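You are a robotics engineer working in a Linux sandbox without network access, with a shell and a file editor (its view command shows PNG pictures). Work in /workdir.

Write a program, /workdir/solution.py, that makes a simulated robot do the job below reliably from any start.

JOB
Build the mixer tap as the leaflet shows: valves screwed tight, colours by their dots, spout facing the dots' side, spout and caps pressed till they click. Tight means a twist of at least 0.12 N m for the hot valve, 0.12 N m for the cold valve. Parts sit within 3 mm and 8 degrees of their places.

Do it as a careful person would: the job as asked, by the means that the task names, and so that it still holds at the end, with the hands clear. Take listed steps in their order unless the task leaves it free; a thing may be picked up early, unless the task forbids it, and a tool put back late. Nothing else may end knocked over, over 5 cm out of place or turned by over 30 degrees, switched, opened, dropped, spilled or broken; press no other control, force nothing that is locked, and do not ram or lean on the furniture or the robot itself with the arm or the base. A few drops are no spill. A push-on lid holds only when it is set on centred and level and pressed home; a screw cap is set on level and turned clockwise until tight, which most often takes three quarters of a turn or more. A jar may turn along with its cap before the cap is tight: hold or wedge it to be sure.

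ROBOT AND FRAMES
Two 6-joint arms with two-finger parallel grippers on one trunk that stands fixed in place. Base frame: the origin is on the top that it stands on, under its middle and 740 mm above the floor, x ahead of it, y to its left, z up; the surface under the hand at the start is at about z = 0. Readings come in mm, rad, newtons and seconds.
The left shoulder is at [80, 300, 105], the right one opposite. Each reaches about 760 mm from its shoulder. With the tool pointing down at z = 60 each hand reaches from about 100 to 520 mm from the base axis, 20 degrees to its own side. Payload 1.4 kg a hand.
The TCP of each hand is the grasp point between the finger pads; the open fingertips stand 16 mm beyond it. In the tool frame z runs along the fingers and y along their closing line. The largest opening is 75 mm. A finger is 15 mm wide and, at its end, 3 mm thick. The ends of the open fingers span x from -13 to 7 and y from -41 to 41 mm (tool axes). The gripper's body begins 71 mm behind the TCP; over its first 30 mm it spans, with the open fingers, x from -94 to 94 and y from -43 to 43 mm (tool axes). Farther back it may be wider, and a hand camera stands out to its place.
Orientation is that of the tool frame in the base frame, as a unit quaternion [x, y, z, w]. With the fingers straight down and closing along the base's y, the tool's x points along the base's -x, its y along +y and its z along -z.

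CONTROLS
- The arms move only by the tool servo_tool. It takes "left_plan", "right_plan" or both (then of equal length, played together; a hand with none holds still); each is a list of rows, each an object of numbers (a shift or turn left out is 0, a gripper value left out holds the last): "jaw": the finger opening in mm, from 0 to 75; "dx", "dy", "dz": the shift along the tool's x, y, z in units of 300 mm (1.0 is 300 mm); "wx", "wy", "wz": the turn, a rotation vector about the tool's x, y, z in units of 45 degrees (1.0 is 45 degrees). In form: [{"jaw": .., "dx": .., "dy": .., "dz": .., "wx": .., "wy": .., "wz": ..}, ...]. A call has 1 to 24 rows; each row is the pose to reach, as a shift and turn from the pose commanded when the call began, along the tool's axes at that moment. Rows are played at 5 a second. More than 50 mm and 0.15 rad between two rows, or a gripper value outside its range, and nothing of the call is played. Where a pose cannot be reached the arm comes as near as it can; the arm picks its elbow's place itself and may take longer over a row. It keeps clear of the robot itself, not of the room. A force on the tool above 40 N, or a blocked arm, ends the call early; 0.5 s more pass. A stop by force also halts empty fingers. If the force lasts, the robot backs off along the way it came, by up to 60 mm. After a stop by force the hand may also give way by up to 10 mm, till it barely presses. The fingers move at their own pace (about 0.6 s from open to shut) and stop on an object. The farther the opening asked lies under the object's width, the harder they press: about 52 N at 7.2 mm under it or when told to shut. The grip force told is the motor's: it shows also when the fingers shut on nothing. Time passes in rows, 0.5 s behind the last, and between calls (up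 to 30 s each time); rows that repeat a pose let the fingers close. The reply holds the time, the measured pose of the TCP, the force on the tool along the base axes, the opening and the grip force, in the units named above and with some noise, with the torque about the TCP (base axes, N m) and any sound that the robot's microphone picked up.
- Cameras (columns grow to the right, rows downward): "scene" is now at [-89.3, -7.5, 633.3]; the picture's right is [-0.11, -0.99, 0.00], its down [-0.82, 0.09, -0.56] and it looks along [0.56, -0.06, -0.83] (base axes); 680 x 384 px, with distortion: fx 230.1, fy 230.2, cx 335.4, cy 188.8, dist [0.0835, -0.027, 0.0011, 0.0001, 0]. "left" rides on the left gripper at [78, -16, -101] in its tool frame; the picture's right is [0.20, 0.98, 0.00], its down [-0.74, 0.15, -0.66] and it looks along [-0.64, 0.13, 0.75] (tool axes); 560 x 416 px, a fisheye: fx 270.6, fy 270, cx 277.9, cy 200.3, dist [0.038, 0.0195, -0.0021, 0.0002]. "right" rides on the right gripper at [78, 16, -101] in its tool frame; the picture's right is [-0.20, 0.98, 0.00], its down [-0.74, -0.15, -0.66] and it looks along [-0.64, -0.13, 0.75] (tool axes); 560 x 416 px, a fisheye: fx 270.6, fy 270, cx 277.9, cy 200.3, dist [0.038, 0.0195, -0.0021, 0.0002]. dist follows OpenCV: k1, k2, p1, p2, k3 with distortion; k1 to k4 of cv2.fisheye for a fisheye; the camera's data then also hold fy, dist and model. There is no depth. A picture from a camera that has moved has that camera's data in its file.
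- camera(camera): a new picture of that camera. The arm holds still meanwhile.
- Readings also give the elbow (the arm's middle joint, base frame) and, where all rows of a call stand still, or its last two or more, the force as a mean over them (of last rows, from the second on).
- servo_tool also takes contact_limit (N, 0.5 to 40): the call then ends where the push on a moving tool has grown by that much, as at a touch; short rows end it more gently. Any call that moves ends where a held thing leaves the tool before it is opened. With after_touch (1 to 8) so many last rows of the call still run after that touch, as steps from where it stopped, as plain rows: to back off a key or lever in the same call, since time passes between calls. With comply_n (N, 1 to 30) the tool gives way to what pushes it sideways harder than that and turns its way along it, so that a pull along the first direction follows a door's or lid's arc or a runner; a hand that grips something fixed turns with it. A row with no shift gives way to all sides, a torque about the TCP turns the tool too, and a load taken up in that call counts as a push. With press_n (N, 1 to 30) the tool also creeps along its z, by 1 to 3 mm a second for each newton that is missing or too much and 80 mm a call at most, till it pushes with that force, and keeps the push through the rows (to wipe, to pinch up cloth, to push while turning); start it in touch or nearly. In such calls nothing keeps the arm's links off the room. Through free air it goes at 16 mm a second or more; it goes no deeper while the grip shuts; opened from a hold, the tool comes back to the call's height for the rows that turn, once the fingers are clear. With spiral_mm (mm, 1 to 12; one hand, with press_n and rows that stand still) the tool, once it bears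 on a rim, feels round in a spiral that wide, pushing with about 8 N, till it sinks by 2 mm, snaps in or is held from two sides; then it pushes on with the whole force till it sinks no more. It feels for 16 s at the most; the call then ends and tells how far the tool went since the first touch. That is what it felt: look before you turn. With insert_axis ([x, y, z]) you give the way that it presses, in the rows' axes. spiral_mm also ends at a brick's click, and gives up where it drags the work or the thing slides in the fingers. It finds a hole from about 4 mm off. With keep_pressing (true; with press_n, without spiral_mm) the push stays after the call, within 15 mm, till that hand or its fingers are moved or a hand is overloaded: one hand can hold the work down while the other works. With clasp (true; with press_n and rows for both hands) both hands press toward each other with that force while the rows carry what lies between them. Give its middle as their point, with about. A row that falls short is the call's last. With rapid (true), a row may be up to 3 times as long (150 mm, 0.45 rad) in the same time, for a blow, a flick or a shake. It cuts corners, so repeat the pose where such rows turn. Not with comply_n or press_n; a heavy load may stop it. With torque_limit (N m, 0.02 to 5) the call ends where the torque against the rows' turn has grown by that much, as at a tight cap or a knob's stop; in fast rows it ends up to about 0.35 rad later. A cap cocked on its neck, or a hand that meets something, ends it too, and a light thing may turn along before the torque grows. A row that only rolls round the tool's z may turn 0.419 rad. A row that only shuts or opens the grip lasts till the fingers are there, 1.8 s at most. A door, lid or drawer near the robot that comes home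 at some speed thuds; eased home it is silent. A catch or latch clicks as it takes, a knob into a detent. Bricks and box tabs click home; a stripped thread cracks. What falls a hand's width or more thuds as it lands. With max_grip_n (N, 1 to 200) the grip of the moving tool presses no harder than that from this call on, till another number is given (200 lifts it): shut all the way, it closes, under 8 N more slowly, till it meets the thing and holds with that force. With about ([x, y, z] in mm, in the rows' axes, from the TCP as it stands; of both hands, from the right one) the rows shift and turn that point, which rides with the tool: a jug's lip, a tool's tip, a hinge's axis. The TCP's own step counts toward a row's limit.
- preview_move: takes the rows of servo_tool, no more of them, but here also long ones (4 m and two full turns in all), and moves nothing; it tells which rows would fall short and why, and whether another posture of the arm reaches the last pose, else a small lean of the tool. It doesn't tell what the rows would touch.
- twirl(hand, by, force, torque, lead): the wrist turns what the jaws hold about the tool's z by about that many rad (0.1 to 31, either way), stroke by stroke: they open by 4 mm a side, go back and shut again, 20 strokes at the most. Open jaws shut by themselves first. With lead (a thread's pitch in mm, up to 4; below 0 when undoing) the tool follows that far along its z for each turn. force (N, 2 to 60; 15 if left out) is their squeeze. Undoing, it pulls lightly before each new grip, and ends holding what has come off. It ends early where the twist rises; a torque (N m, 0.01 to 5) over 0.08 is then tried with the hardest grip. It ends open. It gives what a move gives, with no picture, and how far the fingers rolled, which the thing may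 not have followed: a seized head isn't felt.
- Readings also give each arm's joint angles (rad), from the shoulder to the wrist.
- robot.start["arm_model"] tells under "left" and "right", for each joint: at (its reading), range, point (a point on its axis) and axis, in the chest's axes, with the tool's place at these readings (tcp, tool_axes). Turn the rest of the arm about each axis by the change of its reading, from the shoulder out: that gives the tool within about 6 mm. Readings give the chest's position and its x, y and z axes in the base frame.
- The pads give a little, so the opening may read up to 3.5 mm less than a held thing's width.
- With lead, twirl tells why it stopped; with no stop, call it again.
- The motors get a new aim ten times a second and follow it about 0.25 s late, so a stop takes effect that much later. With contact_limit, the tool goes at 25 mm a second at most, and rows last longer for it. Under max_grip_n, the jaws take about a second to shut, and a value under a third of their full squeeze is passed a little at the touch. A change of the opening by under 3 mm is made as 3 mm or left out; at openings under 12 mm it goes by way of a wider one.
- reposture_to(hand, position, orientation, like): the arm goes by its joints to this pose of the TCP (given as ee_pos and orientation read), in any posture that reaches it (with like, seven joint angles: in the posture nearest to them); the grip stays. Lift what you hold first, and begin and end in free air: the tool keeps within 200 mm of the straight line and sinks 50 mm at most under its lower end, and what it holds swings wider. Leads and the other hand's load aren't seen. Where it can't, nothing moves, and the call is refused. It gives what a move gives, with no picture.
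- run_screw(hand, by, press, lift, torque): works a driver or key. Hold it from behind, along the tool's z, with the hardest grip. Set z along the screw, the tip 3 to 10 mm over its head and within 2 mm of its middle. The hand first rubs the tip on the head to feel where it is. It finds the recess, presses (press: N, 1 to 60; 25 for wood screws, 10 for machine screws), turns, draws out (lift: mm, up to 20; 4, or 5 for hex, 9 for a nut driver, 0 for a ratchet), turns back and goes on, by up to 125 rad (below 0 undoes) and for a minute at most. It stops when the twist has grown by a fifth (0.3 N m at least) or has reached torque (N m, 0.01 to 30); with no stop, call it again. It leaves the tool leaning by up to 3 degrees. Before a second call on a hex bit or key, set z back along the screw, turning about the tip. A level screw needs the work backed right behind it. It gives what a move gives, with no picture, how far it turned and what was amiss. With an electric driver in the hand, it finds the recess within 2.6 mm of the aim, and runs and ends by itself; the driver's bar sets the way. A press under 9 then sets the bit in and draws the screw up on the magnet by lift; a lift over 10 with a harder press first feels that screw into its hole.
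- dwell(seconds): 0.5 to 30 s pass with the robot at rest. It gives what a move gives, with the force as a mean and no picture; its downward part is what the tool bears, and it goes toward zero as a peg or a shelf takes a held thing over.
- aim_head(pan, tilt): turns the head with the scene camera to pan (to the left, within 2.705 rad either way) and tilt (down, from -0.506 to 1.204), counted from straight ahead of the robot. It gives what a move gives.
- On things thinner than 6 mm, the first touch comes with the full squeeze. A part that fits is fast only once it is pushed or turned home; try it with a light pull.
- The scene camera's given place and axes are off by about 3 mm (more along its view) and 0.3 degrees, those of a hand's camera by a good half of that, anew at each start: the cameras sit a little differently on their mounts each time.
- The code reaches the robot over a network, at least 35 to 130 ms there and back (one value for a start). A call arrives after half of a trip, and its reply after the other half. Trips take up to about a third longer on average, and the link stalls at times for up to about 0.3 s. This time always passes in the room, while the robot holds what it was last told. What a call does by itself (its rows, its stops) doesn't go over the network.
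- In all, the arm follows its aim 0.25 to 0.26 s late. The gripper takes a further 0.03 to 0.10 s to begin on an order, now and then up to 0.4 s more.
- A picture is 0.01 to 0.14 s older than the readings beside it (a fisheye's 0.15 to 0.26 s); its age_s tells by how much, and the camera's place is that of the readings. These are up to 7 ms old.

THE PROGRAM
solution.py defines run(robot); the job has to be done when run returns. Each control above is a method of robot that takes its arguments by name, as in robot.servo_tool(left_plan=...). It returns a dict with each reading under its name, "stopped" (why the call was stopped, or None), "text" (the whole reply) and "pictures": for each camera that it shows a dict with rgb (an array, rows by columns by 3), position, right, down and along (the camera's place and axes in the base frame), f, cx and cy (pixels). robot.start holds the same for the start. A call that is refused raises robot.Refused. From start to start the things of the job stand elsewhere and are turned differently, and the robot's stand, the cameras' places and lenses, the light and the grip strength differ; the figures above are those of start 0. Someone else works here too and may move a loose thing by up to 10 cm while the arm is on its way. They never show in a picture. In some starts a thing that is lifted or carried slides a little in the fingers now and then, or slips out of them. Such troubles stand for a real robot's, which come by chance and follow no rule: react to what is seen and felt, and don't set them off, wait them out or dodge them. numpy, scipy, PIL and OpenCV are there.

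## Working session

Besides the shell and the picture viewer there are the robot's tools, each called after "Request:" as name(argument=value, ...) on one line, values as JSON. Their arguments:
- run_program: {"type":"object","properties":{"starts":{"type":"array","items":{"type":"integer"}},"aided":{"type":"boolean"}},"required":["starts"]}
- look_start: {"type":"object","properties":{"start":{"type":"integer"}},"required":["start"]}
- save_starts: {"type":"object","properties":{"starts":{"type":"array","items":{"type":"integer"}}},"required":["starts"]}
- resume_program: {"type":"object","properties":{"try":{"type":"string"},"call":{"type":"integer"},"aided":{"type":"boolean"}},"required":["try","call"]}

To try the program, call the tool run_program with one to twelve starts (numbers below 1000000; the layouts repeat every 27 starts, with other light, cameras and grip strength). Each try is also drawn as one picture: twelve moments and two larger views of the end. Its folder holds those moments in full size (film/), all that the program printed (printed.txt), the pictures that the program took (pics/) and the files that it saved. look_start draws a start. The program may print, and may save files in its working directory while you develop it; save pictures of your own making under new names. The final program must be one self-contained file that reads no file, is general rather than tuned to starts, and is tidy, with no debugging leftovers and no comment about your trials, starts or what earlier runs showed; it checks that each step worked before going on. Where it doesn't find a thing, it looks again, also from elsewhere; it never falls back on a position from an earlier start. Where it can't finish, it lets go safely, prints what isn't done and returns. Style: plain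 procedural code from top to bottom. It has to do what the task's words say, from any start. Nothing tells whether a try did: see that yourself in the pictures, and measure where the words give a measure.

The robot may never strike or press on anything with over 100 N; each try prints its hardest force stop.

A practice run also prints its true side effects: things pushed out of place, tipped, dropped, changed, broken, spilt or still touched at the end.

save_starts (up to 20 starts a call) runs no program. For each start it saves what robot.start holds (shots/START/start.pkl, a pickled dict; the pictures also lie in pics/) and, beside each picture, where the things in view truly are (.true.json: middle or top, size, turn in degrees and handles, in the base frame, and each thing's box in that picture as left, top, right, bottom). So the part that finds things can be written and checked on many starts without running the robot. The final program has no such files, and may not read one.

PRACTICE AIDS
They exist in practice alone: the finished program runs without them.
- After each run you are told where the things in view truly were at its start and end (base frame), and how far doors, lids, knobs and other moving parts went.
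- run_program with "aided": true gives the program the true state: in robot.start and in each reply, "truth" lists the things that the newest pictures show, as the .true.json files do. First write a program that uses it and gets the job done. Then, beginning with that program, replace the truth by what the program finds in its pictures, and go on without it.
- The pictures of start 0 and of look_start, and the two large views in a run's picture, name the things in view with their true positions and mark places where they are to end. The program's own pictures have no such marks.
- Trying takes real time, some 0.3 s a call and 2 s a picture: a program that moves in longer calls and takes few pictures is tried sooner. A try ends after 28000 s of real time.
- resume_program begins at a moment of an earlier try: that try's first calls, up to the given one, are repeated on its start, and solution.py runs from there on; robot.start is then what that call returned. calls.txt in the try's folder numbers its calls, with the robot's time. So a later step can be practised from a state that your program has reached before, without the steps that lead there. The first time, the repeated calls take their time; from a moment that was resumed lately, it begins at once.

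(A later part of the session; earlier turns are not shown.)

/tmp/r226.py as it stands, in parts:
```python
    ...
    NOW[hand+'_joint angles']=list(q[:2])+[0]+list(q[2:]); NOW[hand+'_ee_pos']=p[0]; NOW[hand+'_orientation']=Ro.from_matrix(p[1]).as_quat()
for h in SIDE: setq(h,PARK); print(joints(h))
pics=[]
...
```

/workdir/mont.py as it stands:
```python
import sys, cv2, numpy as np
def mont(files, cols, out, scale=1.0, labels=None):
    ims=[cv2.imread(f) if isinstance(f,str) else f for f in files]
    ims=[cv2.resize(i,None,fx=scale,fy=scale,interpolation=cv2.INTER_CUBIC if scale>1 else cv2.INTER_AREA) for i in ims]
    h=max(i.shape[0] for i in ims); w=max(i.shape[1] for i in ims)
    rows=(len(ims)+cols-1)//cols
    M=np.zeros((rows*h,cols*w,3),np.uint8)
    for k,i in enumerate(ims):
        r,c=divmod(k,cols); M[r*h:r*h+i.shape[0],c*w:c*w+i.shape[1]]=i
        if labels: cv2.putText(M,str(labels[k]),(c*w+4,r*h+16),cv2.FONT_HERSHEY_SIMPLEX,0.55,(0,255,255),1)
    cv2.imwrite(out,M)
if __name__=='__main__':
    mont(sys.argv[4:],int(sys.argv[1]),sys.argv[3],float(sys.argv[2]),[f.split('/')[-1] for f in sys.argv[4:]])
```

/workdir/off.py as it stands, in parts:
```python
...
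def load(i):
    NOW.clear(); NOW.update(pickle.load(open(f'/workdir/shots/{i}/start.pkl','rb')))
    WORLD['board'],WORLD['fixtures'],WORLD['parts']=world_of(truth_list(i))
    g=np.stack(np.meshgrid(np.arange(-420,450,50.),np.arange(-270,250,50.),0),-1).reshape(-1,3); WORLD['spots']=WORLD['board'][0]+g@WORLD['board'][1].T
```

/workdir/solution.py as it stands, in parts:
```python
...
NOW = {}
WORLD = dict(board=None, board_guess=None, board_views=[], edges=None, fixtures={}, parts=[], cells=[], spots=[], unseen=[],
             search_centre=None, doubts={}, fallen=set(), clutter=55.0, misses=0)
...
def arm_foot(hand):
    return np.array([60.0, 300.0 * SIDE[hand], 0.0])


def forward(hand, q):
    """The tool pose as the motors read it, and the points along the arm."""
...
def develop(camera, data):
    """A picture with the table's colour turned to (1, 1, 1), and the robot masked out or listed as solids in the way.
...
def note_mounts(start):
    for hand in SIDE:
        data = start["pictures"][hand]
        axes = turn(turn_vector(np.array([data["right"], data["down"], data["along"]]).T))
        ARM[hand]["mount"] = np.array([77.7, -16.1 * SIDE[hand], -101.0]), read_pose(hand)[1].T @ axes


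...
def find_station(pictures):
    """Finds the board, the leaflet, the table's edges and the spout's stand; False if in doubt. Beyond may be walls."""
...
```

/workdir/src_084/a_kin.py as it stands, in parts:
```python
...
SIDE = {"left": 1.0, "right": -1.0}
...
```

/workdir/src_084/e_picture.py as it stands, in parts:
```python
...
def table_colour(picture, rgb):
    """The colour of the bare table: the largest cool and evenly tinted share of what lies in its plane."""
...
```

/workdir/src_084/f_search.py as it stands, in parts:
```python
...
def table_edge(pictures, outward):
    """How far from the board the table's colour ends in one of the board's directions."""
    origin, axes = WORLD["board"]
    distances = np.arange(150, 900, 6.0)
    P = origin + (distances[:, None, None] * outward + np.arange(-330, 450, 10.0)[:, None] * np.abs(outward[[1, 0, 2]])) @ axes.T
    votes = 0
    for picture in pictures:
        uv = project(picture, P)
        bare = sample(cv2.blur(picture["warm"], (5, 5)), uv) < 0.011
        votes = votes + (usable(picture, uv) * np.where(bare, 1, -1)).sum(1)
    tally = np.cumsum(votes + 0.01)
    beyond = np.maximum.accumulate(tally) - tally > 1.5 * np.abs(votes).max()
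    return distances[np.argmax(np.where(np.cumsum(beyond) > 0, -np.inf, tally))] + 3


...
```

```bash
cd /workdir && cat src/c_plan.py
```

```text
# ------------------------------------------------------------------ choosing grasps

PAD = np.array([-3.0, 0.0, 7.0])
BACK_OFF = 45.0
YAWS = np.radians(np.arange(-180, 180, 15.0))
# How far a part is lifted when picked, and where its foot hovers before it goes in.
LIFT = {"valve": 32.0, "cover": 20.0, "handle": 20.0, "cap": 20.0, "spout": 30.0}
ENTRY_Z = {"valve": SOCKET_TOP, "cover": STEM_TOP, "handle": STEM_TOP, "cap": STEM_TOP, "spout": SOCKET_TOP}
HOVER = 7.0
# The hand sinks by this much while it presses the spout home.
SINK = 20.0
PAST = {"valve": 55.0, "cover": 80.0, "handle": 92.0, "cap": 109.8, "spout": 56.0}
LYING = np.radians(8)
# A standing or lying part is dragged with the fingertips set on its top: so far along its axis, and so far above that.
CROWN = {"cover": (26, 0), "handle": (17, 0), "cap": (12.5, 0)}
FLANK = {"valve": (27.5, 11.5), "cover": (9, 18.5), "cap": (6, 9.5), "spout": (75, 9)}
# The height of its middle and the tilt with which a part is set down halfway to being turned over.
ON_EDGE = {"cover": (19.0, 88), "handle": (25.0, 88), "cap": (10.5, 98)}
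SYMMETRY = {"valve": YAWS, "cover": YAWS, "cap": YAWS, "handle": YAWS[::6], "spout": np.zeros(1)}


def working_hands():
    return [hand for hand in SIDE if ARM[hand]["calibrated"]]


def rate(hand, poses, jaw, solids, load=None, on_table=False, slack=0.02):
    """A score for each tool pose from the room in its joints and around it; far below zero where it won't do.

    A hand that holds its part already makes do with a little less room than was planned for."""
    q, room = joints_for(hand, poses)
    score = np.full(room.shape, -99.0)
    reached = room > 0.012
    for barred in ARM[hand]["barred"]:
        reached &= length((q - barred) * LEVERS) > 45
    if reached.any():
        gap = clearance(hand, q[reached], jaw, solids, load, slack, on_table).min(1)
        merit = 1.5 * np.sqrt(np.minimum(room[reached], 0.25) / 0.25) + 1.5 * np.sqrt(np.clip(gap / 10, 0, 1))
        score[reached] = np.where(gap > (-1.0 if ARM[hand]["held"] else 1.0), merit - 3, -99)
    return score


def backed(poses, distance):
    return poses[0] - distance * poses[1][..., 2], poses[1]


def some(poses, index):
    return poses[0][index], poses[1][index]


def around(points, axes, floor, pad=PAD, rise=False):
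    """Tool poses that have these points between the pads, drawn back or else raised till the fingertips clear the floor."""
    p = points - (axes @ pad[..., None])[..., 0]
    lowest = p[..., 2] + np.minimum(-11 * axes[..., 2, 0], 5 * axes[..., 2, 0]) + 16 * axes[..., 2, 2]
    way = UP if rise else -axes[..., 2] / np.maximum(-axes[..., 2:, 2], 0.3)
    return p + np.maximum(floor - lowest, 0)[..., None] * way, axes


def family(yaws, z, lean, width, jaw, merit, skew=0, roll=0, pad=PAD, bend=0):
    """Grasps that differ in their turn about the part's axis. They bring the point at height z on it to pad.

    On the spout, bend moves them on along its arc."""
    return np.array([(yaw, *np.radians([lean, skew, roll, bend]), z, width, jaw, merit, *pad) for yaw in yaws])


def rough_valve_grasps():
    """Grasps that serve only to shift a lying valve: skewed ones turn it as the fingers shut, others pinch it lengthwise."""
    across = [family(YAWS, z, sign * lean, width, jaw + abs(skew) / 3, -abs(lean - 100) / 100 - abs(skew) / 30 - cost, skew)
              for z, width, jaw, cost in ((27.5, 24, 42, 0), (27.5, 24, 32, 0.5), (9, 18, 32, 0.6), (9, 18, 25, 0.8), (56, 8, 24, 1))
              for lean in (55, 75, 98, 120, 135, 143) for sign in (-1, 1) for skew in (-45, -25, 0, 25, 45)]
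    lengthwise = [family(np.radians(np.arange(0, 360, 3)), z, 90 + lean, z, z + 16, -cost, 0, sign * (90 + roll),
                         (x + out * np.cos(way), sign * z / 2, deep + out * np.sin(way)))
                  for z, out, cost in ((46, 5.5, 0.7), (34, 7.5, 1.0)) for sign in (-1, 1)
                  for x, deep, way, lean, roll in ((5, 11, 0, 0, 12), (4.5, 15.5, 0.8, 8, 8), (4.5, 15.5, 0.8, 16, 0),
                                                   (4.5, 15.5, 0.8, 0, 16), (4.5, 15.5, 0.8, 16, 16), (0, 16, 1.57, 12, 0))]
    return across + lengthwise


def grasp_families(kind, upright):
    leans = (-25, -15, 0, 10, 20, 30, 38, 44, 47, 50, 53)
    if kind == "valve":
        return [family(YAWS, 27.5, lean, 24, jaw, -min(abs(lean), 60) / 100 - cost) for jaw, cost in ((42, 0), (33, 0.5))
                for lean in (*range(-75, -50, 3), *range(-45, 61, 15), *range(66, 80, 3))]
    if kind == "handle":
        return [family(YAWS[first::6], 8.5, lean, width, jaw, -abs(lean - 20) / 50 - cost)
                for first, width, jaw, cost in ((0, 57, 75, 0), (3, 30, 48, 1.2)) for lean in leans]
    if kind == "spout":
        riser = [family([yaw], z, lean, 18, jaw, -z / 80 - abs(abs(lean) - 60) / 60 - cost) for jaw, cost in ((44, 0), (32, 0.8))
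                 for z in (48, 65, 85) for yaw in YAWS for lean in (-90, -75, -60, -45, 30, 45, 60, 75, 90)]
        return riser + [family([yaw], ARC_CENTRE[2], lean, 18, 38, -3 - bend / 200 - abs(abs(lean) - 90) / 90, bend=bend)
                        for bend in (0, 55, 90, 130, 175) for yaw in YAWS[::2]
                        for lean in (*range(-130, -49, 20), *range(50, 131, 20))]
    z, width = (6, 37) if kind == "cover" else (4, 19)
    if not upright:
        fallen = (-160, -140, -133, -130, -127, -110, -90, -70, -55, -48, -43, -39, 50, 55, 60, 70, 90, 110, 138, 142, 145, 160, 180)
        return [family(YAWS, high, lean, width, width + 16, -abs(abs(lean) % 180 - 50) / 200, pad=(pad, 0, 11.5))
                for lean in fallen for high in (4, z + 4) for pad in (-5, 0)]
    return [family(YAWS, z + high, lean, width, width + spare, -min(abs(lean - 20), 45) / 50 - high / 8 - (spare < 18) / 2)
            for lean in leans for spare in (18, 10) for high in (0, 8 if kind == "cover" else 3)]


def picks(hand, part, pose, solids, rough=False):
    """The best way to take the part at this pose, for each family of grasps that has one."""
    kind, upright = part["kind"], is_upright(pose)
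    rough = rough and kind == "valve" and not upright
    families = rough_valve_grasps() if rough else grasp_families(kind, upright)
    member, table = np.repeat(np.arange(len(families)), [len(rows) for rows in families]), np.vstack(families)
    yaw, lean, skew, roll, bend, z, width, jaw, merit = table[:, :9].T
    local = ARC_CENTRE + np.einsum("nij,nj->ni", rot(0, bend), z[:, None] * UP - ARC_CENTRE)
    points, gripped = pose[0] + local @ pose[1].T, rot(2, skew) @ pose[1]
    axes = gripped @ rot(0, bend) @ tool_axes(yaw, lean) @ rot(2, roll)
    tools = around(points, axes, pose[0][2] + (22 if kind == "valve" else 2.5) if upright else 2.0, table[:, 9:], kind != "valve")
    askew = np.abs(axes[:, 2, 1]) * (roll == 0)
    score = np.where((axes[:, 2, 2] < 0.02) & (askew < (0.55 if rough else 0.3)), merit - 2 * askew, -99)
    lift, back = LIFT[kind] if upright else 18.0, 30.0 if rough else BACK_OFF
    score[joints_for(hand, shifted(tools, lift * UP))[1] < 0.012] = -99
    solids = solids + moved(SOLIDS[kind], pose)
    for size in set(jaw):
        for distance, share in ((0, 0.6), (back, 0.2), (18, 0.2), (9, 0), (0.7 * back, 0)):
            k = np.nonzero((score > -50) & (jaw == size))[0]
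            rating = rate(hand, backed(some(tools, k), distance), size, solids, on_table=True)
            score[k] += np.where(rating < -50, -99, rating * share)
    found = []
    for i in set(member[score > -50]):
        k = np.argmax(np.where(member == i, score, -999))
        spin = rot(2, yaw[k] if kind in ("cover", "cap") else 0)
        in_hand = chain(inverse(some(tools, k)), (points[k] - gripped[k] @ local[k], gripped[k] @ spin))
        found.append(dict(hand=hand, tool=some(tools, k), in_hand=in_hand, width=width[k], jaw=jaw[k],
                          lift=lift, back=back, score=score[k], ease=score[k]))
    return sorted(found, key=lambda pick: -pick["score"])


def rate_places(hand, kind, in_hand, width, poses, rise, solids, on_table=False):
    """Scores for setting a held part down at these poses from the height rise, and for letting go there."""
    tools = chain(poses, inverse(in_hand))
    score = rate(hand, shifted(tools, rise * UP), width, solids, load_balls(kind, in_hand))
    for way, share in ((tools, 0.7), (backed(tools, 25), 0.1)):
        k = score > -50
        rating = rate(hand, some(way, k), width + 12, solids, on_table=on_table)
        score[k] += np.where(rating < -50, -99, rating * share)
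    return score


def best_seat(hand, kind, side, in_hand, width, solids):
    """The best pose for a held part at its place on the board, and its score.

    A valve first rests on top of its thread. The spout may go in at any turn if need be, and be turned afterward."""
    turns = YAWS if kind == "spout" else SYMMETRY[kind]
    seats = chain(WORLD["board"], (np.tile([SOCKET_X[side], 0, SEAT_Z[kind] + 5 * (kind == "valve")], (len(turns), 1)), rot(2, turns)))
    score = rate_places(hand, kind, in_hand, width, seats, ENTRY_Z[kind] + HOVER + 3 - seats[0][0, 2], solids)
    if kind == "spout":
        pressed = rate(hand, shifted(chain(seats, inverse(in_hand)), -SINK * UP), width, solids)
        score += np.where(np.abs(turns) < 0.01, np.maximum(pressed, -3.5) / 2 + 0.4, -3 - np.abs(turns) / 3)
    return score.max(), some(seats, score.argmax())


def direct_plan(part, pose, side):
    """The best pick, with either hand, from which the part can go straight to its seat."""
    best = None
    for hand in working_hands():
        solids = obstacles(hand, part, other=PARK)
        for pick in picks(hand, part, pose, solids):
            if best and pick["score"] < best["score"]:
                break
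            score, seat = best_seat(hand, part["kind"], side, pick["in_hand"], pick["width"], solids)
            if score > -50 and (not best or score + pick["score"] > best["score"]):
                best = dict(pick, score=score + pick["score"], seat=seat)
    return best


def bare_spots(gap):
    gaps = np.min([solid_distance(shape, WORLD["spots"] + 10 * UP) for shape in table_solids() + POST], 0)
    return WORLD["spots"][gaps > gap]


def flip_plan(part, pose):
    """A pick, and a spot on which a part that lies upside down is set on its side. A handle is then tipped on over."""
    kind, spots, options = part["kind"], bare_spots(70), []
    (height, tilt), spots = ON_EDGE[kind], np.repeat(spots[np.argsort(length(spots - pose[0]))[:40]], len(YAWS), 0)
    for hand in working_hands() if len(spots) else ():
        solids = obstacles(hand, part, other=PARK)
        for pick in [pick for pick in picks(hand, part, pose, solids) if kind != "handle" or pick["width"] > 50]:
            tool = pick["in_hand"][1].T
            standing = min((turn(way * np.radians(tilt) * tool[:, 1]) for way in (-1, 1)), key=lambda R: (R @ tool)[2, 2])
            poses = with_middle(kind, spots + height * UP, np.resize(rot(2, YAWS) @ standing, (len(spots), 3, 3)))
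            score = rate_places(hand, kind, pick["in_hand"], pick["width"], poses, 35, solids, True)
            score += pick["score"] / 2 - length(poses[0] - pose[0]) / 300
            options += [dict(pick, score=score.max(), spot=some(poses, score.argmax()))] if score.max() > -50 else []
    return max(options, key=lambda plan: plan["score"], default=None)


def onward_plan(part, pose, side):
    overturned = part.get("upturned") or part["kind"] in ON_EDGE and pose[1][2, 2] < -0.7
    return flip_plan(part, pose) if overturned else direct_plan(part, pose, side)


def spot_poses(kind, pose):
    """A part, now at rest at this pose, set on every bare spot of the table at every turn."""
    spots, axes = bare_spots(50), pose[1]
    rests = [] if kind == "spout" else [(np.zeros(3), rot(2, yaw_of(axes)))]
    if kind == "valve":
        level = tool_axes(np.arctan2(*axes[1::-1, 2]), 0)[:, 0] * -np.cos(LYING) - UP * np.sin(LYING)
        rests = [(11.7 * UP - 30 * level, turn_onto(axes[:, 2], level) @ axes)]
    elif kind != "spout" and axes[2, 2] < -0.7:
        rests = [with_middle(kind, MIDDLES[kind], rot(1, np.pi))]
    elif kind == "spout" or kind in ON_SIDE and not is_upright(pose):
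        rests += [on_side(kind, np.zeros(3), 0, way) for way in (-1, 1)]
    feet, turns = (np.concatenate(values) for values in zip(*[chain((0, rot(2, YAWS)), rest) for rest in rests]))
    poses = (spots[:, None] + feet).reshape(-1, 3), np.tile(turns, (len(spots), 1, 1))
    P = poses[0][:, None] + BALLS[kind][:, :3] @ poses[1].transpose(0, 2, 1)
    return some(poses, (least_gap(P, BALLS[kind][:, 3], table_solids() + POST) > 15) & on_table(P, 40).all(1))


def detour_plan(part, side):
    """A pick and a bare spot of the table from which the part can then go on at one go."""
    kind, foot = part["kind"], part["pose"][0]
    poses = spot_poses(kind, part["pose"])
    turned = poses[1]
    handy = {}
    for hand in SIDE:
        lying = turned[:, 2, 2] < 0.5
        heading, lean = np.where(lying[:, None], -turned[:, :, 2], poses[0] - arm_foot(hand)), np.radians(20 + 25 * lying)
        room = joints_for(hand, (poses[0] + 15 * UP, tool_axes(np.arctan2(heading[:, 1], heading[:, 0]), lean)))[1]
        handy[hand] = np.clip(room, 0, 0.25) * 4
    options = []
    for hand in working_hands():
        solids = obstacles(hand, part, other=PARK)
        for pick in picks(hand, part, part["pose"], solids, rough=True)[:6:2]:
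            k = np.nonzero(np.maximum(*handy.values()) > 0.3)[0]
            score = pick["score"] + rate_places(hand, kind, pick["in_hand"], pick["width"], some(poses, k), 30, solids, True)
            score -= length(poses[0][k] - foot) / 600
            options += [(value, i, pick) for value, i in zip(score, k) if value > -50]
    best = None
    for hand in SIDE:
        options.sort(key=lambda option: -option[0] - handy[hand][option[1]] - RANDOM.random())
        for value, i, pick in options[:30]:
            onward = onward_plan(part, some(poses, i), side)
            if onward and (not best or value + onward["score"] > best["score"]):
                best = dict(pick, score=value + onward["score"], spot=some(poses, i))
    return best


def tip_poses(hand, part, point, count):
    """Tool poses that set the shut fingertips down on a point on or beside a part, and their scores."""
    solids, way = obstacles(hand, part, other=PARK), point - arm_foot(hand)
    lean = RANDOM.uniform(0, 1.2, count)
    R = tool_axes(np.arctan2(way[1], way[0]) + RANDOM.normal(0, 0.5, count), lean) @ rot(2, RANDOM.uniform(-2.3, 2.3, count))
    corners = patch([-10, 4], [-1.5, 1.5], 16) @ R.transpose(0, 2, 1)
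    weights = np.exp(-corners[..., 2:] / 1.5)
    tools = point - (corners * weights).sum(1) / weights.sum(1), R
    score = rate(hand, shifted(tools, -2 * UP * (point[2] > 5)), 0, solids, on_table=True) - lean
    for rise, share in ((4, 0), (12, 0), (26, 0.3)):
        k = np.nonzero(score > -50)[0]
        rating = rate(hand, shifted(some(tools, k), rise * UP), 0, solids + moved(SOLIDS[part["kind"]], part["pose"]))
        score[k] += np.where(rating < -50, -99, rating * share)
    best = np.argsort(-score - RANDOM.random(count))[:min(25, (score > -50).sum())]
    return some(tools, best), score[best]


def drag_shifts(part):
    """Shifts along which a part can slide over the table, and how much handier each would leave it."""
    balls, shifts = load_balls(part["kind"], part["pose"]), np.vstack([circle(r, 0, 24) for r in (20, 45, 80, 120)])
    P = balls[:, :3] + np.linspace(0, 1, 13)[:, None, None, None] * shifts[:, None]
    solids = table_solids(part) + POST + arm_mount("left") + arm_mount("right")
    gap = (np.min([solid_distance(shape, P) for shape in solids], 0) - balls[:, 3]).min(2)
    out = np.min([length(P.mean(2) - arm_foot(hand)) for hand in working_hands()], 0)
    handy = np.minimum(gap, 45) / 20 - np.maximum(out - 430, 0) / 60
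    free = (gap >= np.minimum(gap[0] - 0.5, 8)).all(0) & on_table(P[-1].mean(1), 70)
    return shifts[free], (handy[-1] - handy[0])[free]


def drag_plan(part, count=4000):
    """A way to set the fingertips on top of a part and draw it to where it is easier to take."""
    tops = CROWN if is_upright(part["pose"]) else FLANK if abs(part["pose"][1][2, 2]) < 0.5 else {}
    if part["kind"] not in tops:
        return None
    (shifts, gains), (along, above), best = drag_shifts(part), tops[part["kind"]], None
    for hand in working_hands() if len(shifts) else ():
        solids = obstacles(hand, part, other=PARK)
        tools, scores = tip_poses(hand, part, part["pose"][0] + along * part["pose"][1][:, 2] + above * UP, count)
        for p, R, score in zip(*tools, scores):
            ends = [rate(hand, (p + t * shifts, np.tile(R, (len(shifts), 1, 1))), 0, solids, slack=0.08) for t in (0.25, 0.5, 0.75, 1)]
            value = score + 2 * gains + 0.3 * np.min(ends, 0)
            k = value.argmax()
            if value[k] > (best["score"] if best else -20):
                way = np.linspace(0, 1, int(length(shifts[k]) / 24) + 2)[:, None] * shifts[k]
                best = dict(hand=hand, tool=(p, R), way=way, end=shifted(part["pose"], shifts[k]), score=value[k], gain=gains[k])
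    return best if best and best["gain"] > 0.3 or count > 50000 else drag_plan(part, 5 * count) or best


def swing_plan(part):
    """A way to set the fingertips beside the stem of a lying valve and sweep it round till it is easier to take."""
    if part["kind"] != "valve" or is_upright(part["pose"]):
        return None
    (foot, axes), best = part["pose"], None
    pivot, along = (foot + 22 * axes[:, 2]) * FLAT, unit(axes[:, 2] * FLAT)

    def ease(pose):
        return max([pick["score"] for hand in working_hands()
                    for pick in picks(hand, part, pose, obstacles(hand, part, other=PARK), True)], default=-6)

    now = ease(part["pose"])
    for angle in np.radians([-25, 25, -50, 50, -75, 75, -100, 100]):
        angles = angle * np.linspace(0, 1, 6)
        poses = swung(part["pose"], pivot, angles)
        balls = np.array([load_balls("valve", pose) for pose in zip(*poses)])
        gap = (np.min([solid_distance(shape, balls[..., :3]) for shape in table_solids(part)], 0) - balls[..., 3]).min(1)
        gain = ease(some(poses, -1)) - now if gap.min() > min(gap[0], 0) - 3 else 0
        behind = -np.sign(angle) * np.cross(UP, along)
        way = np.vstack([39 * along + 14 * behind, rot(2, angles[1:]) @ (39 * along + 7 * behind)])
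        for hand in working_hands() if gain > 0.3 else ():
            (p, R), score = tip_poses(hand, part, pivot + way[0] + 1.5 * UP, 8000)
            for shift in way - way[0] if len(score) else ():
                score += 0.1 * rate(hand, (p + shift, R), 0, obstacles(hand, part, other=PARK), on_table=True)
            value = score + 2 * gain - abs(angle) / 2
            if len(score) and score.max() > -8 and (not best or value.max() > best["score"]):
                best = dict(hand=hand, tool=some((p, R), score.argmax()), way=way - way[0], end=some(poses, -1),
                            score=value.max(), gain=gain)
    return best
```

```bash
cd /workdir && cat >> /tmp/r226.py <<'E'
from mont import mont
ims=[]
for p in pics:
    ims.append(np.ascontiguousarray(p['rgb'][...,::-1]))
for p in pics:
    w=cv2.blur(p['warm'],(5,5)); v=np.clip(128+w*4000,0,255).astype(np.uint8); v=cv2.cvtColor(v,cv2.COLOR_GRAY2BGR); v[w<0.011,0]=255; v[p['open']==0]//=3
    ims.append(v); print(table_colour(p,p['rgb'].astype(np.float32)))
mont(ims,3,'/tmp/w226.png',0.9)
E
sed -i 's/^for h in SIDE:$/for h in []:/' /tmp/r226.py; python3 /tmp/r226.py | tail -4
```

```text
True [array([-681., -369.]), array([153., 471.])] {'board': (array([257., 111.,   0.]), np.float64(-136.0)), 'leaflet': (array([ 510., -112.,    0.]), np.float64(-136.99999999999997)), 'wall': (array([ 584.18, -227.81,    0.  ]), np.float64(-136.0)), 'wall 2': (array([779.24, 615.32,   0.  ]), np.float64(-45.999999999999986)), 'wall 3': (array([114.57, -26.54,   0.  ]), np.float64(134.0)), 'stand': (array([444., 188.,   0.]), np.float64(133.00000000000006))}
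[147. 144. 151.]
[124.09 120.64 126.43]
[123.92 120.86 126.36]
```

View /tmp/w226.png

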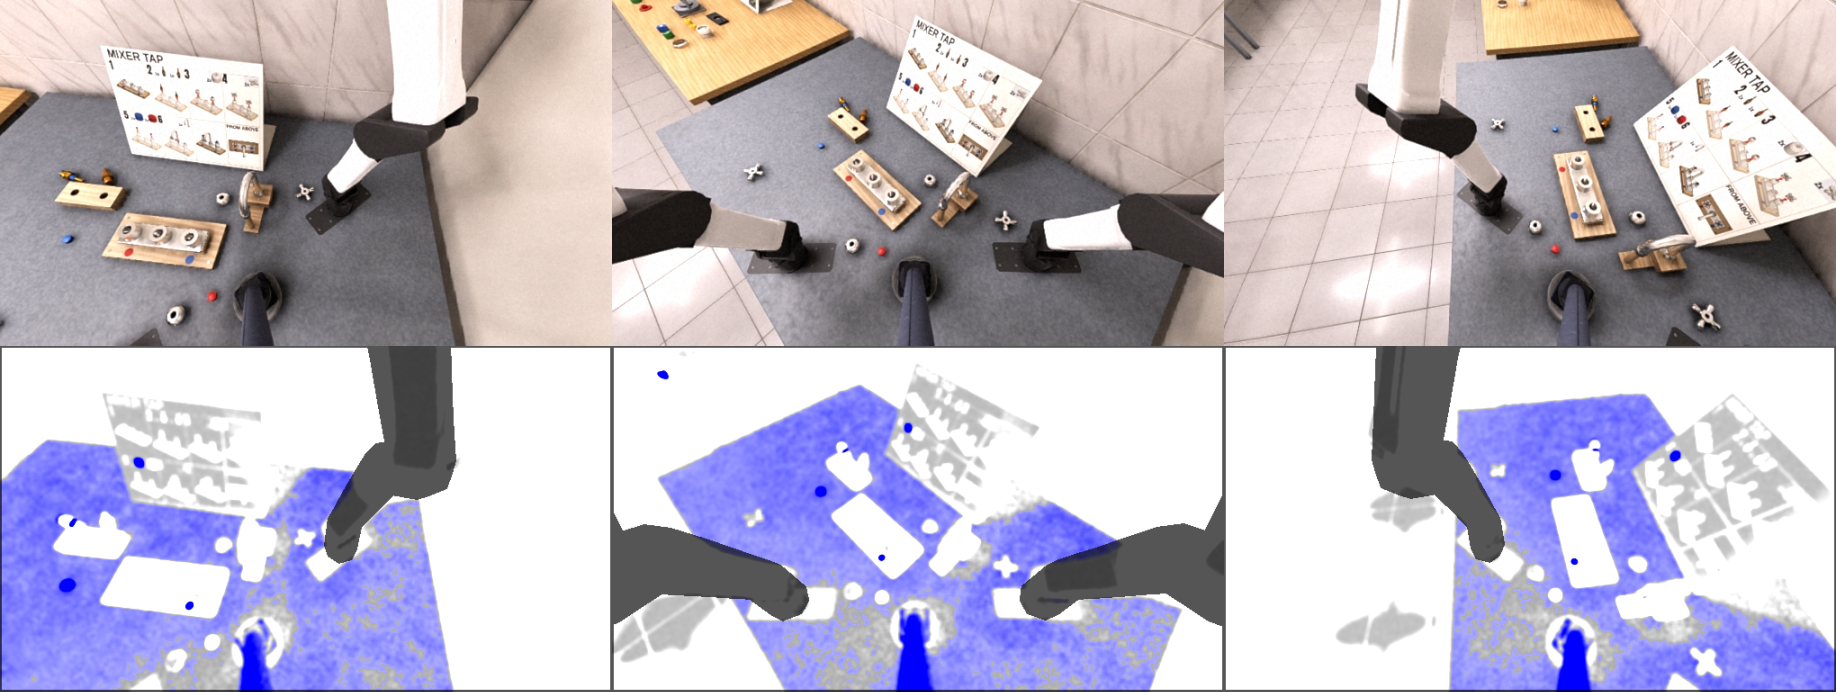

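```bash
cd /workdir && nproc && cat > /tmp/edges.py <<'E'
import sys,pickle,json,cv2,glob,os,numpy as np,importlib
sys.path.insert(0,'/workdir')
from multiprocessing import Pool
from scipy.spatial.transform import Rotation as Ro
S=importlib.import_module(sys.argv[1])
cv2.setNumThreads(1)
def one(d):
    st=pickle.load(open('/workdir/shots/226/start.pkl','rb')); S.NOW.update(st); S.note_mounts(st)
    S.WORLD.update(board=None,edges=None,fixtures={},parts=[])
    for h in S.SIDE:
        q=S.PARK;p=S.forward(h,q)[0]
        S.NOW[h+'_joint angles']=list(q[:2])+[0]+list(q[2:]); S.NOW[h+'_ee_pos']=p[0]; S.NOW[h+'_orientation']=Ro.from_matrix(p[1]).as_quat()
    fs=[f for f in sorted(glob.glob(d+'/pics/*_scene.png')) if not os.path.basename(f).startswith('000')]
    if len(fs)<3: return None
    pics=[]
    for f in fs[:3]:
        j=json.load(open(f[:-4]+'.json')); j['rgb']=cv2.imread(f)[...,::-1]; pics.append(S.develop('scene',j))
    ok=S.find_station(pics); W=S.WORLD
    if W['board'] is None: return d,None
    feet=[((S.arm_foot(h)-W['board'][0])@W['board'][1])[:2] for h in S.SIDE]
    loc=lambda n:((W['fixtures'][n][0]-W['board'][0])@W['board'][1])[:2].round() if n in W['fixtures'] else None
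    return d,(ok,len(fs),np.r_[W['edges'][0],W['edges'][1]],np.r_[np.min(feet,0),np.max(feet,0)],loc('stand'),loc('block'))
if __name__=='__main__':
    last={}
    for d in sorted(glob.glob('/workdir/runs/0[5-9]*_start*')): last[int(d.split('start')[1])]=d
    with Pool(int(sys.argv[3])) as p: R=[r for r in p.map(one,[last[k] for k in sorted(last)],1) if r]
    pickle.dump(R,open(sys.argv[2],'wb'))
    for d,r in R:
        if r is None: print(d,'none'); continue
        e=r[2]; w,dp=e[2]-e[0],e[3]-e[1]
        print(os.path.basename(d),r[0],r[1],e.round(),'size',round(w),round(dp),'feet gap',np.r_[r[3][:2]-e[:2],e[2:]-r[3][2:]].round(),r[4],r[5])
E
cp solution.py /tmp/sol_old.py; cp solution.py sol_084.py; time OMP_NUM_THREADS=1 python3 /tmp/edges.py sol_084 /tmp/e_old.pkl $(nproc) > /tmp/e_old.txt; wc -l /tmp/e_old.txt; awk '{print}' /tmp/e_old.txt | tail -40
```

```text
2
195 /tmp/e_old.txt
081_start193 True 3 [-681. -375.  675.  477.] size 1356 852 feet gap [981.  77. 365. 175.] [202. 156.] [-228.   89.]
081_start194 True 3 [-675. -369.  675.  465.] size 1350 834 feet gap [780.  42. 146. 367.] [202. 142.] [-245.   83.]
081_start195 True 3 [-681. -369.  675.  471.] size 1356 840 feet gap [789.  49. 143. 367.] [202. 145.] [-250.   93.]
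081_start196 True 3 [-675. -369.  675.  471.] size 1350 840 feet gap [735.  47. 191. 368.] [203. 144.] [-247.   85.]
082_start197 True 3 [-675. -369.  657.  465.] size 1332 834 feet gap [ 65.  95. 843. 314.] [194. 152.] [-245.   93.]
082_start198 True 3 [-687. -375.  681.  471.] size 1368 846 feet gap [752.  98. 192. 324.] [204. 148.] [-245.   92.]
082_start199 True 3 [-675. -369.  675.  471.] size 1350 840 feet gap [682. 103. 244. 313.] [203. 146.] [-243.   93.]
082_start200 True 3 [-681. -369.  675.  477.] size 1356 846 feet gap [789.  91. 143. 331.] [200. 146.] [-245.   93.]
082_start201 True 3 [-681. -369.  657.  471.] size 1338 840 feet gap [ 70.  97. 844. 318.] [201. 151.] [-246.   93.]
082_start202 True 3 [-687. -369.  681.  477.] size 1368 846 feet gap [745.  42. 199. 379.] [202. 145.] [-246.   92.]
082_start203 True 3 [-681. -369.  675.  477.] size 1356 846 feet gap [740.  48. 200. 366.] [200. 150.] [-249.   86.]
082_start204 True 3 [-669. -369.  675.  471.] size 1344 840 feet gap [731.  52. 196. 357.] [201. 148.] [-245.   83.]
082_start205 True 3 [-669. -363.  645.  471.] size 1314 834 feet gap [ 284.   67. 1020.  167.] [200. 145.] [-252.   94.]
082_start206 True 3 [-687. -375.  681.  471.] size 1368 846 feet gap [747.  50. 197. 371.] [204. 142.] [-246.   93.]
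082_start207 True 3 [-681. -375.  675.  465.] size 1356 840 feet gap [738.  50. 193. 365.] [204. 142.] [-247.   79.]
082_start208 True 3 [-669. -375.  669.  471.] size 1338 846 feet gap [634. 182. 104. 653.] [199. 149.] [-246.   78.]
083_start209 True 3 [-687. -369.  675.  477.] size 1362 846 feet gap [799.  46. 146. 369.] [200. 147.] [-248.   89.]
083_start210 True 3 [-675. -369.  669.  465.] size 1344 834 feet gap [681.  49. 239. 360.] [203. 144.] [-244.   76.]
083_start211 True 3 [-675. -369.  675.  471.] size 1350 840 feet gap [732.  46. 193. 370.] [204. 145.] [-246.   92.]
083_start212 True 3 [-675. -399.  663.  459.] size 1338 858 feet gap [686. 204.  52. 643.] [193. 146.] [-244.   71.]
083_start213 True 3 [-675. -369.  675.  471.] size 1350 840 feet gap [780. 200. 145. 216.] [203. 151.] [-243.   87.]
083_start214 True 3 [-675. -369.  675.  465.] size 1350 834 feet gap [737.  49. 189. 361.] [202. 148.] [-247.   82.]
083_start215 True 3 [-687. -369.  669.  471.] size 1356 840 feet gap [746.  94. 194. 314.] [200. 147.] [-248.   89.]
083_start216 True 3 [-675. -369.  675.  471.] size 1350 840 feet gap [782.  47. 143. 369.] [203. 144.] [-242.   78.]
083_start217 True 3 [-675. -369.  675.  477.] size 1350 846 feet gap [685. 102. 248. 313.] [201. 149.] [-246.   87.]
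083_start218 True 3 [-675. -369.  669.  465.] size 1344 834 feet gap [781. 100. 139. 309.] [198. 144.] [-243.   90.]
083_start219 True 3 [-687. -369.  675.  471.] size 1362 840 feet gap [750. 146. 188. 269.] [202. 151.] [-242.   92.]
083_start220 True 3 [-669. -369.  675.  465.] size 1344 834 feet gap [962.  67. 372. 167.] [205. 148.] [-224.   94.]
084_start221 True 3 [-669. -369.  669.  471.] size 1338 840 feet gap [774.  49. 140. 366.] [204. 142.] [-245.   85.]
084_start222 True 3 [-669. -363.  669.  465.] size 1338 828 feet gap [769.  43. 144. 360.] [198. 144.] [-244.   91.]
084_start223 True 3 [-669. -369.  669.  465.] size 1338 834 feet gap [726.  48. 188. 362.] [202. 145.] [-246.   83.]
084_start224 True 3 [-675. -369.  651.  465.] size 1326 834 feet gap [ 70.  97. 831. 313.] [197. 150.] [-243.   90.]
084_start225 True 3 [-681. -369.  675.  471.] size 1356 840 feet gap [741.  97. 191. 319.] [204. 148.] [-245.   92.]
084_start226 True 3 [-681. -369.  153.  471.] size 834 840 feet gap [ 691.   96. -274.  312.] [-188.   75.] None
084_start227 True 3 [-669. -369.  669.  471.] size 1338 840 feet gap [776. 102. 137. 314.] [203. 146.] [-250.   95.]
084_start228 True 3 [-681. -369.  657.  465.] size 1338 834 feet gap [ 69.  94. 844. 316.] [198. 151.] [-246.   93.]
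084_start229 True 3 [-681. -369.  681.  477.] size 1362 846 feet gap [741.  44. 197. 377.] [204. 145.] [-243.   92.]
084_start230 True 3 [-681. -369.  675.  471.] size 1356 840 feet gap [740.  49. 192. 367.] [202. 145.] [-248.   94.]
084_start231 True 3 [-663. -369.  669.  459.] size 1332 828 feet gap [716.  47. 192. 356.] [202. 145.] [-242.   79.]
084_start232 True 3 [-675. -363.  657.  477.] size 1332 840 feet gap [ 291.   65. 1031.  175.] [204. 148.] [-243.   92.]
real	0m40.663s
user	1m11.843s
sys	0m6.986s
```

```bash
cd /workdir && cat src/g_outline.py | sed -n 1,20p; sed -n '/^def edge_response/,$p' src/g_outline.py; sed -n '/^def off_seat/,/^def square_up/p' src/l_mount.py
```

```text
# ------------------------------------------------------------------ outlines

# An outline is a table of rows: point, tangent, outward direction, and the kind of step the picture shows there.
PLAIN, WARM, RED, BLUE, DARK = range(5)
COLOUR = {"hot": RED, "cold": BLUE, None: PLAIN}
# The share of an outline that has to lie on edges, and the distance over the error across and along a view.
LEAST_SHARE = {"valve": 0.36, "cover": 0.38, "handle": 0.45, "cap": 0.6, "spout": 0.36, "block": 0.5, "stand": 0.45}
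SHARPNESS = np.array([700.0, 700.0, 100.0])
# Profiles of the round parts: pairs of height and radius, from the foot up.
PROFILES = {
    "foot": [(0, 0), (0, 7.4), (1.8, 8.75)],
    "seal": [(2, 8.9), (5.2, 8.9)],
    "thread": [(5.5, 8.75), (18.5, 8.75)],
    "nut": [(19, 8.75), (19, 12.5), (21, 12.5), (34, 11.8), (34, 6.5)],
    "collar": [(34.5, 6.5), (45.8, 6.5), (45.8, 3)],
    "stem": [(46.5, 3), (68.5, 3), (70, 2), (70, 0)],
    "cover": [(0, 0), (0, 18.3), (16, 18.3), (22, 15.5), (26, 9.5), (26, 6.8)],
    "hub": [(0, 0), (0, 11), (17, 11), (17, 4.2)],
    "spoke": [(13, 3.6), (23, 5), (27, 4.8), (28.5, 3.5), (28.5, 0)],
    "cap": [(0, 0), (0, 9.3), (9.8, 9.3), (12.3, 5), (12.3, 0)],
def edge_response(picture, uv, normal, kind, width=0.6):
    """The strength of the step across each outline point, where it is of the kind expected."""
    inner, outer = (sample(picture["image"], uv + sign * width * normal, cv2.INTER_CUBIC) for sign in (-1, 1))
    step = length(inner - outer)
    a, b = uv - (width + 1.4) * normal, uv + (width + 1.4) * normal
    warm, red = (sample(picture[name], a) - sample(picture[name], b) for name in ("warm", "red"))
    gate = np.select([kind == WARM, kind == RED, kind == BLUE, kind == DARK],
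                     [warm / 0.08, red / 0.1, -warm / 0.1, (outer - inner).sum(-1) / (step + 1e-6)], 1.0)
    return step * np.clip(gate, 0, 1) * usable(picture, a) * usable(picture, b)


def visible_outline(picture, kind, side, pose, others):
    """Points, pixels, outward normals in the picture and kinds of those outline points that the camera can see."""
    rows = outline_of(kind, side, (picture["eye"] - pose[0]) @ pose[1])
    P = pose[0] + rows[:, :3] @ pose[1].T
    uv = project(picture, P)
    along, outward = (project(picture, P + 0.05 * rows[:, i:i + 3] @ pose[1].T) - uv for i in (3, 6))
    normal = unit(along[:, ::-1] * [-1, 1])
    normal *= np.where((normal * outward).sum(1) < 0, -1, 1)[:, None]
    seen = usable(picture, uv + 2 * normal) & usable(picture, uv - 2 * normal) & (length(along) > 0.01)
    core = [(c, np.maximum(half - 0.5, 0), R, max(r - 1.6, 0)) for c, half, R, r in moved(SOLIDS[kind], pose) if kind != "cap"]
    seen[seen] = ~hidden(picture["eye"], P[seen], core + others + picture["solids"])
    return P[seen], uv[seen], normal[seen], rows[seen, 9]


def nudged(pose, change):
    return pose[0] + change[:3], turn(change[3:]) @ pose[1]


def carried(cov, arm):
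    """A covariance of shifts and turns about one point, told about a point this far from it."""
    spread = np.block([[np.eye(3), -np.cross(np.eye(3), arm)], [np.zeros((3, 3)), np.eye(3)]])
    return spread @ cov @ spread.T


def doubt(pose, pivot, shifts, turns, axes=np.eye(3)):
    """Covariance of a pose that may be shifted along, and turned about, axes through a pivot. Turns in degrees."""
    spread = np.kron(np.eye(2), axes) * np.r_[np.broadcast_to(shifts, 3), np.radians(np.broadcast_to(turns, 3))]
    return carried(spread @ spread.T, pose[0] - pivot)


def fit_outline(picture, kind, side, pose, cov, others, change=np.zeros(6), reaches=(6, 4, 2.5, 1.5, 1.5)):
    """Moves a pose, as far as its covariance allows, till the thing's outline lies on the picture's edges."""
    prior = np.linalg.inv(cov)
    for reach in reaches:
        now = nudged(pose, change)
        P, uv, normal, kinds = visible_outline(picture, kind, side, now, others)
        if len(P) < 8:
            return dict(pose=pose, support=0, share=0, strain=0, merit=-99)
        steps, i = np.arange(-reach - 0.5, reach + 0.6, 0.25), np.arange(len(P))
        response = edge_response(picture, uv[:, None] + steps[:, None] * normal[:, None], normal[:, None], kinds[:, None])
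        inner = response[:, 1:-1]
        peaks = inner * ((inner >= response[:, :-2]) & (inner > response[:, 2:]))
        j = (np.sqrt(peaks) * np.exp(-0.5 * (steps[1:-1] / reach) ** 2)).argmax(1)
        a, b, c = response[i, j], response[i, j + 1], response[i, j + 2]
        offset = steps[j + 1] + 0.125 * np.clip((a - c) / np.minimum(a - 2 * b + c, -1e-9), -1, 1)
        weight = ramp(peaks[i, j], 0.04, 0.19)
        slope = np.stack([((project(picture, P + 0.05 * e) - uv) * normal).sum(1) / 0.05 for e in np.eye(3)], 1)
        J = np.c_[slope, np.cross(P - now[0], slope)]
        step, scale = np.zeros(6), max(0.5, reach / 3.5)
        for _ in range(6):
            w = 0.25 * weight / (1 + ((offset - J @ step) / scale) ** 2) ** 1.5 / scale ** 2
            info = J.T @ (J * w[:, None])
            step = np.linalg.solve(info + prior, J.T @ (w * offset) - prior @ change)
        change = np.r_[change[:3] + step[:3], turn_vector(turn(step[3:]) @ turn(change[3:]))]
    support, strain = (weight * np.exp(-0.5 * ((offset - J @ step) / 0.7) ** 2)).sum(), change @ prior @ change
    return dict(pose=nudged(pose, change), change=change, info=info, cov=np.linalg.inv(info + prior), support=support,
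                share=support / len(P), strain=strain, merit=support - 0.35 * len(P) - strain / 2)


def seek_outline(picture, kind, side, pose, cov, others, reach, count=3):
    """Fits an outline from the few shifts in the picture, up to reach pixels, at which it lies best on edges."""
    P, uv, normal, kinds = visible_outline(picture, kind, side, pose, others)
    if len(P) < 8:
        return fit_outline(picture, kind, side, pose, cov, others)
    P, uv, normal, kinds = (values[::len(P) // 130 + 1] for values in (P, uv, normal, kinds))
    shifts = np.stack(np.meshgrid(*[np.arange(-reach, reach + 0.1, 2.0)] * 2), -1)
    response = np.minimum(edge_response(picture, uv + shifts[:, :, None], normal, kinds, 1.5), 0.5)
    score = (response @ np.where(kinds == PLAIN, 0.4, 1)).astype(np.float32)
    peaks = score >= cv2.dilate(score, np.ones((5, 5)))
    slope = np.stack([(project(picture, P + 0.05 * e) - uv) / 0.05 for e in np.eye(3)], -1)
    J = np.concatenate([slope, np.cross((P - pose[0])[:, None], slope)], -1).mean(0)
    gain = cov @ J.T @ np.linalg.inv(J @ cov @ J.T + np.eye(2))
    fits = [fit_outline(picture, kind, side, pose, cov, others, gain @ shift)
            for shift in shifts[peaks][np.argsort(-score[peaks])[:count]]]
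    return max(fits, key=lambda fit: fit["merit"])


def refine(picture, kind, side, pose, cov, blur, others, reach):
    """A pose and its covariance, bettered by a picture whose own errors have the covariance blur. None if it doesn't show."""
    way = pose[0] - picture["eye"]
    blur = blur + doubt(pose, pose[0], length(way) / SHARPNESS, 0.3, turn_onto(UP, way))
    fit = seek_outline(picture, kind, side, pose, cov + blur, others, reach)
    if fit["share"] < LEAST_SHARE[kind] or fit["support"] < 8 or fit["strain"] > 16:
        return None
    gain = cov @ np.linalg.inv(cov + blur)
    return dict(fit, pose=nudged(pose, gain @ fit["change"]), cov=cov - gain @ (cov + blur - fit["cov"]) @ gain.T)


def off_seat(picture, part, shifts=(0.4, 0.4, 5), tilt=0.5, turns=(0,)):
    """How far over its seat a picture shows a part, how far turned, and the doubt in that turn. None if it isn't there."""
    kind, board = part["kind"], board_in(picture)[0]
    seat = chain(board, chain(inverse(WORLD["board"]), part["pose"]))
    others = table_solids(part, WORLD["board"]) + moved(SOLIDS["board"], board)
    cov = doubt(seat, seat[0], shifts, [tilt, tilt, 5])
    fits = [seek_outline(picture, kind, part["side"], (seat[0], rot(2, angle) @ seat[1]), cov, others, 4 + 2 * shifts[2])
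            for angle in turns]
    fit = max(fits, key=lambda fit: fit["merit"])
    high = (fit["pose"][0] - seat[0])[2]
    if fit["share"] < LEAST_SHARE[kind] or high < -5 and kind != "spout" or kind == "cover" and high < 5 and nut_shows(picture, seat[0]):
        return None
    return dict(high=high, yaw=yaw_of(fit["pose"][1] @ seat[1].T), blur=np.sqrt(fit["cov"][5, 5]))


def checked_height(part):
    """How far over its seat a part stands, as the nearer hand or else a view from elsewhere shows it; None if it isn't there."""
    hand = min(working_hands(), key=lambda hand: length(tool_pose(hand)[0] - part["pose"][0]))
    seen = off_seat(photograph(hand), part) if length(tool_pose(hand)[0] - part["pose"][0]) < 200 else None
    for near, far in ((150, 220), (200, 280)):
        if seen is None or seen["high"] > 2.5:
            picture = look_at(middle(part["kind"], part["pose"]), near, far, part)
            seen = picture and off_seat(picture, part) or seen
    return seen and seen["high"]


def seat_of(kind, side):
    return chain(WORLD["board"], (np.array([SOCKET_X[side], 0, SEAT_Z[kind]]), np.eye(3)))


def look_on_seat(kind, side):
    """Counts a part that has gone missing as seated if it shows on its seat."""
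    part = dict(kind=kind, side=side if kind in ("valve", "cap") else None, pose=seat_of(kind, side), seated=(kind, side),
                clicked=NOW["clicked"])
    WORLD["parts"].append(part)
    if checked_height(part) is None:
        forget(part)


def square_up(part):
```

```bash
cd /workdir && python3 - <<'E'
import re
p='src/f_search.py'; s=open(p).read()
s=s.replace('''    """How far from the board the table's colour ends in one of the board's directions."""
    origin, axes = WORLD["board"]
    distances = np.arange(150, 900, 6.0)
''','''    """How far from the board the table's colour ends in one of the board's directions, beyond the arms that stand on it."""
    origin, axes = WORLD["board"]
    distances = np.arange(150, 1200, 6.0)
    distances = distances[distances > max((arm_foot(hand) - origin) @ axes @ outward for hand in SIDE)][:125]
''')
open(p,'w').write(s)
E
cat src/*.py > sol_new.py; OMP_NUM_THREADS=1 python3 /tmp/edges.py sol_new /tmp/e_new.pkl 2 > /tmp/e_new.txt; cat > /tmp/cmp.py <<'E'
import pickle,numpy as np,os
A=dict(pickle.load(open('/tmp/e_old.pkl','rb')));B=dict(pickle.load(open('/tmp/e_new.pkl','rb')))
ref=np.array([-675,-369,672,470])
for name,R in(('old',A),('new',B)):
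    E=np.array([r[2] for r in R.values() if r]); print(name,len(E),np.percentile(E,[0,2,50,98,100],axis=0).round())
    for d,r in R.items():
        if r is None or not r[0] or np.abs(r[2]-ref).max()>35 or r[4] is None or np.abs(r[4]-[201,147]).max()>15 or r[5] is None: print('  ',os.path.basename(d),r and (r[0],r[2],r[4],r[5]))
print('changed',[(os.path.basename(d),A[d][2],B[d][2]) for d in A if A[d] and np.abs(A[d][2]-B[d][2]).max()>0])
E
python3 /tmp/cmp.py
```

```text
old 195 [[-693. -399.  153.  453.]
 [-688. -375.  645.  459.]
 [-681. -369.  675.  471.]
 [-663. -363.  681.  477.]
 [-663. -363.  681.  483.]]
   084_start226 (True, array([-681., -369.,  153.,  471.]), array([-188.,   75.]), None)
new 195 [[-693. -399.  645.  453.]
 [-688. -375.  650.  459.]
 [-681. -369.  675.  471.]
 [-663. -363.  681.  477.]
 [-663. -363.  681.  483.]]
   084_start226 (True, array([-681., -369.,  669.,  471.]), array([-188.,   75.]), None)
changed [('084_start226', array([-681., -369.,  153.,  471.]), array([-681., -369.,  669.,  471.]))]
```

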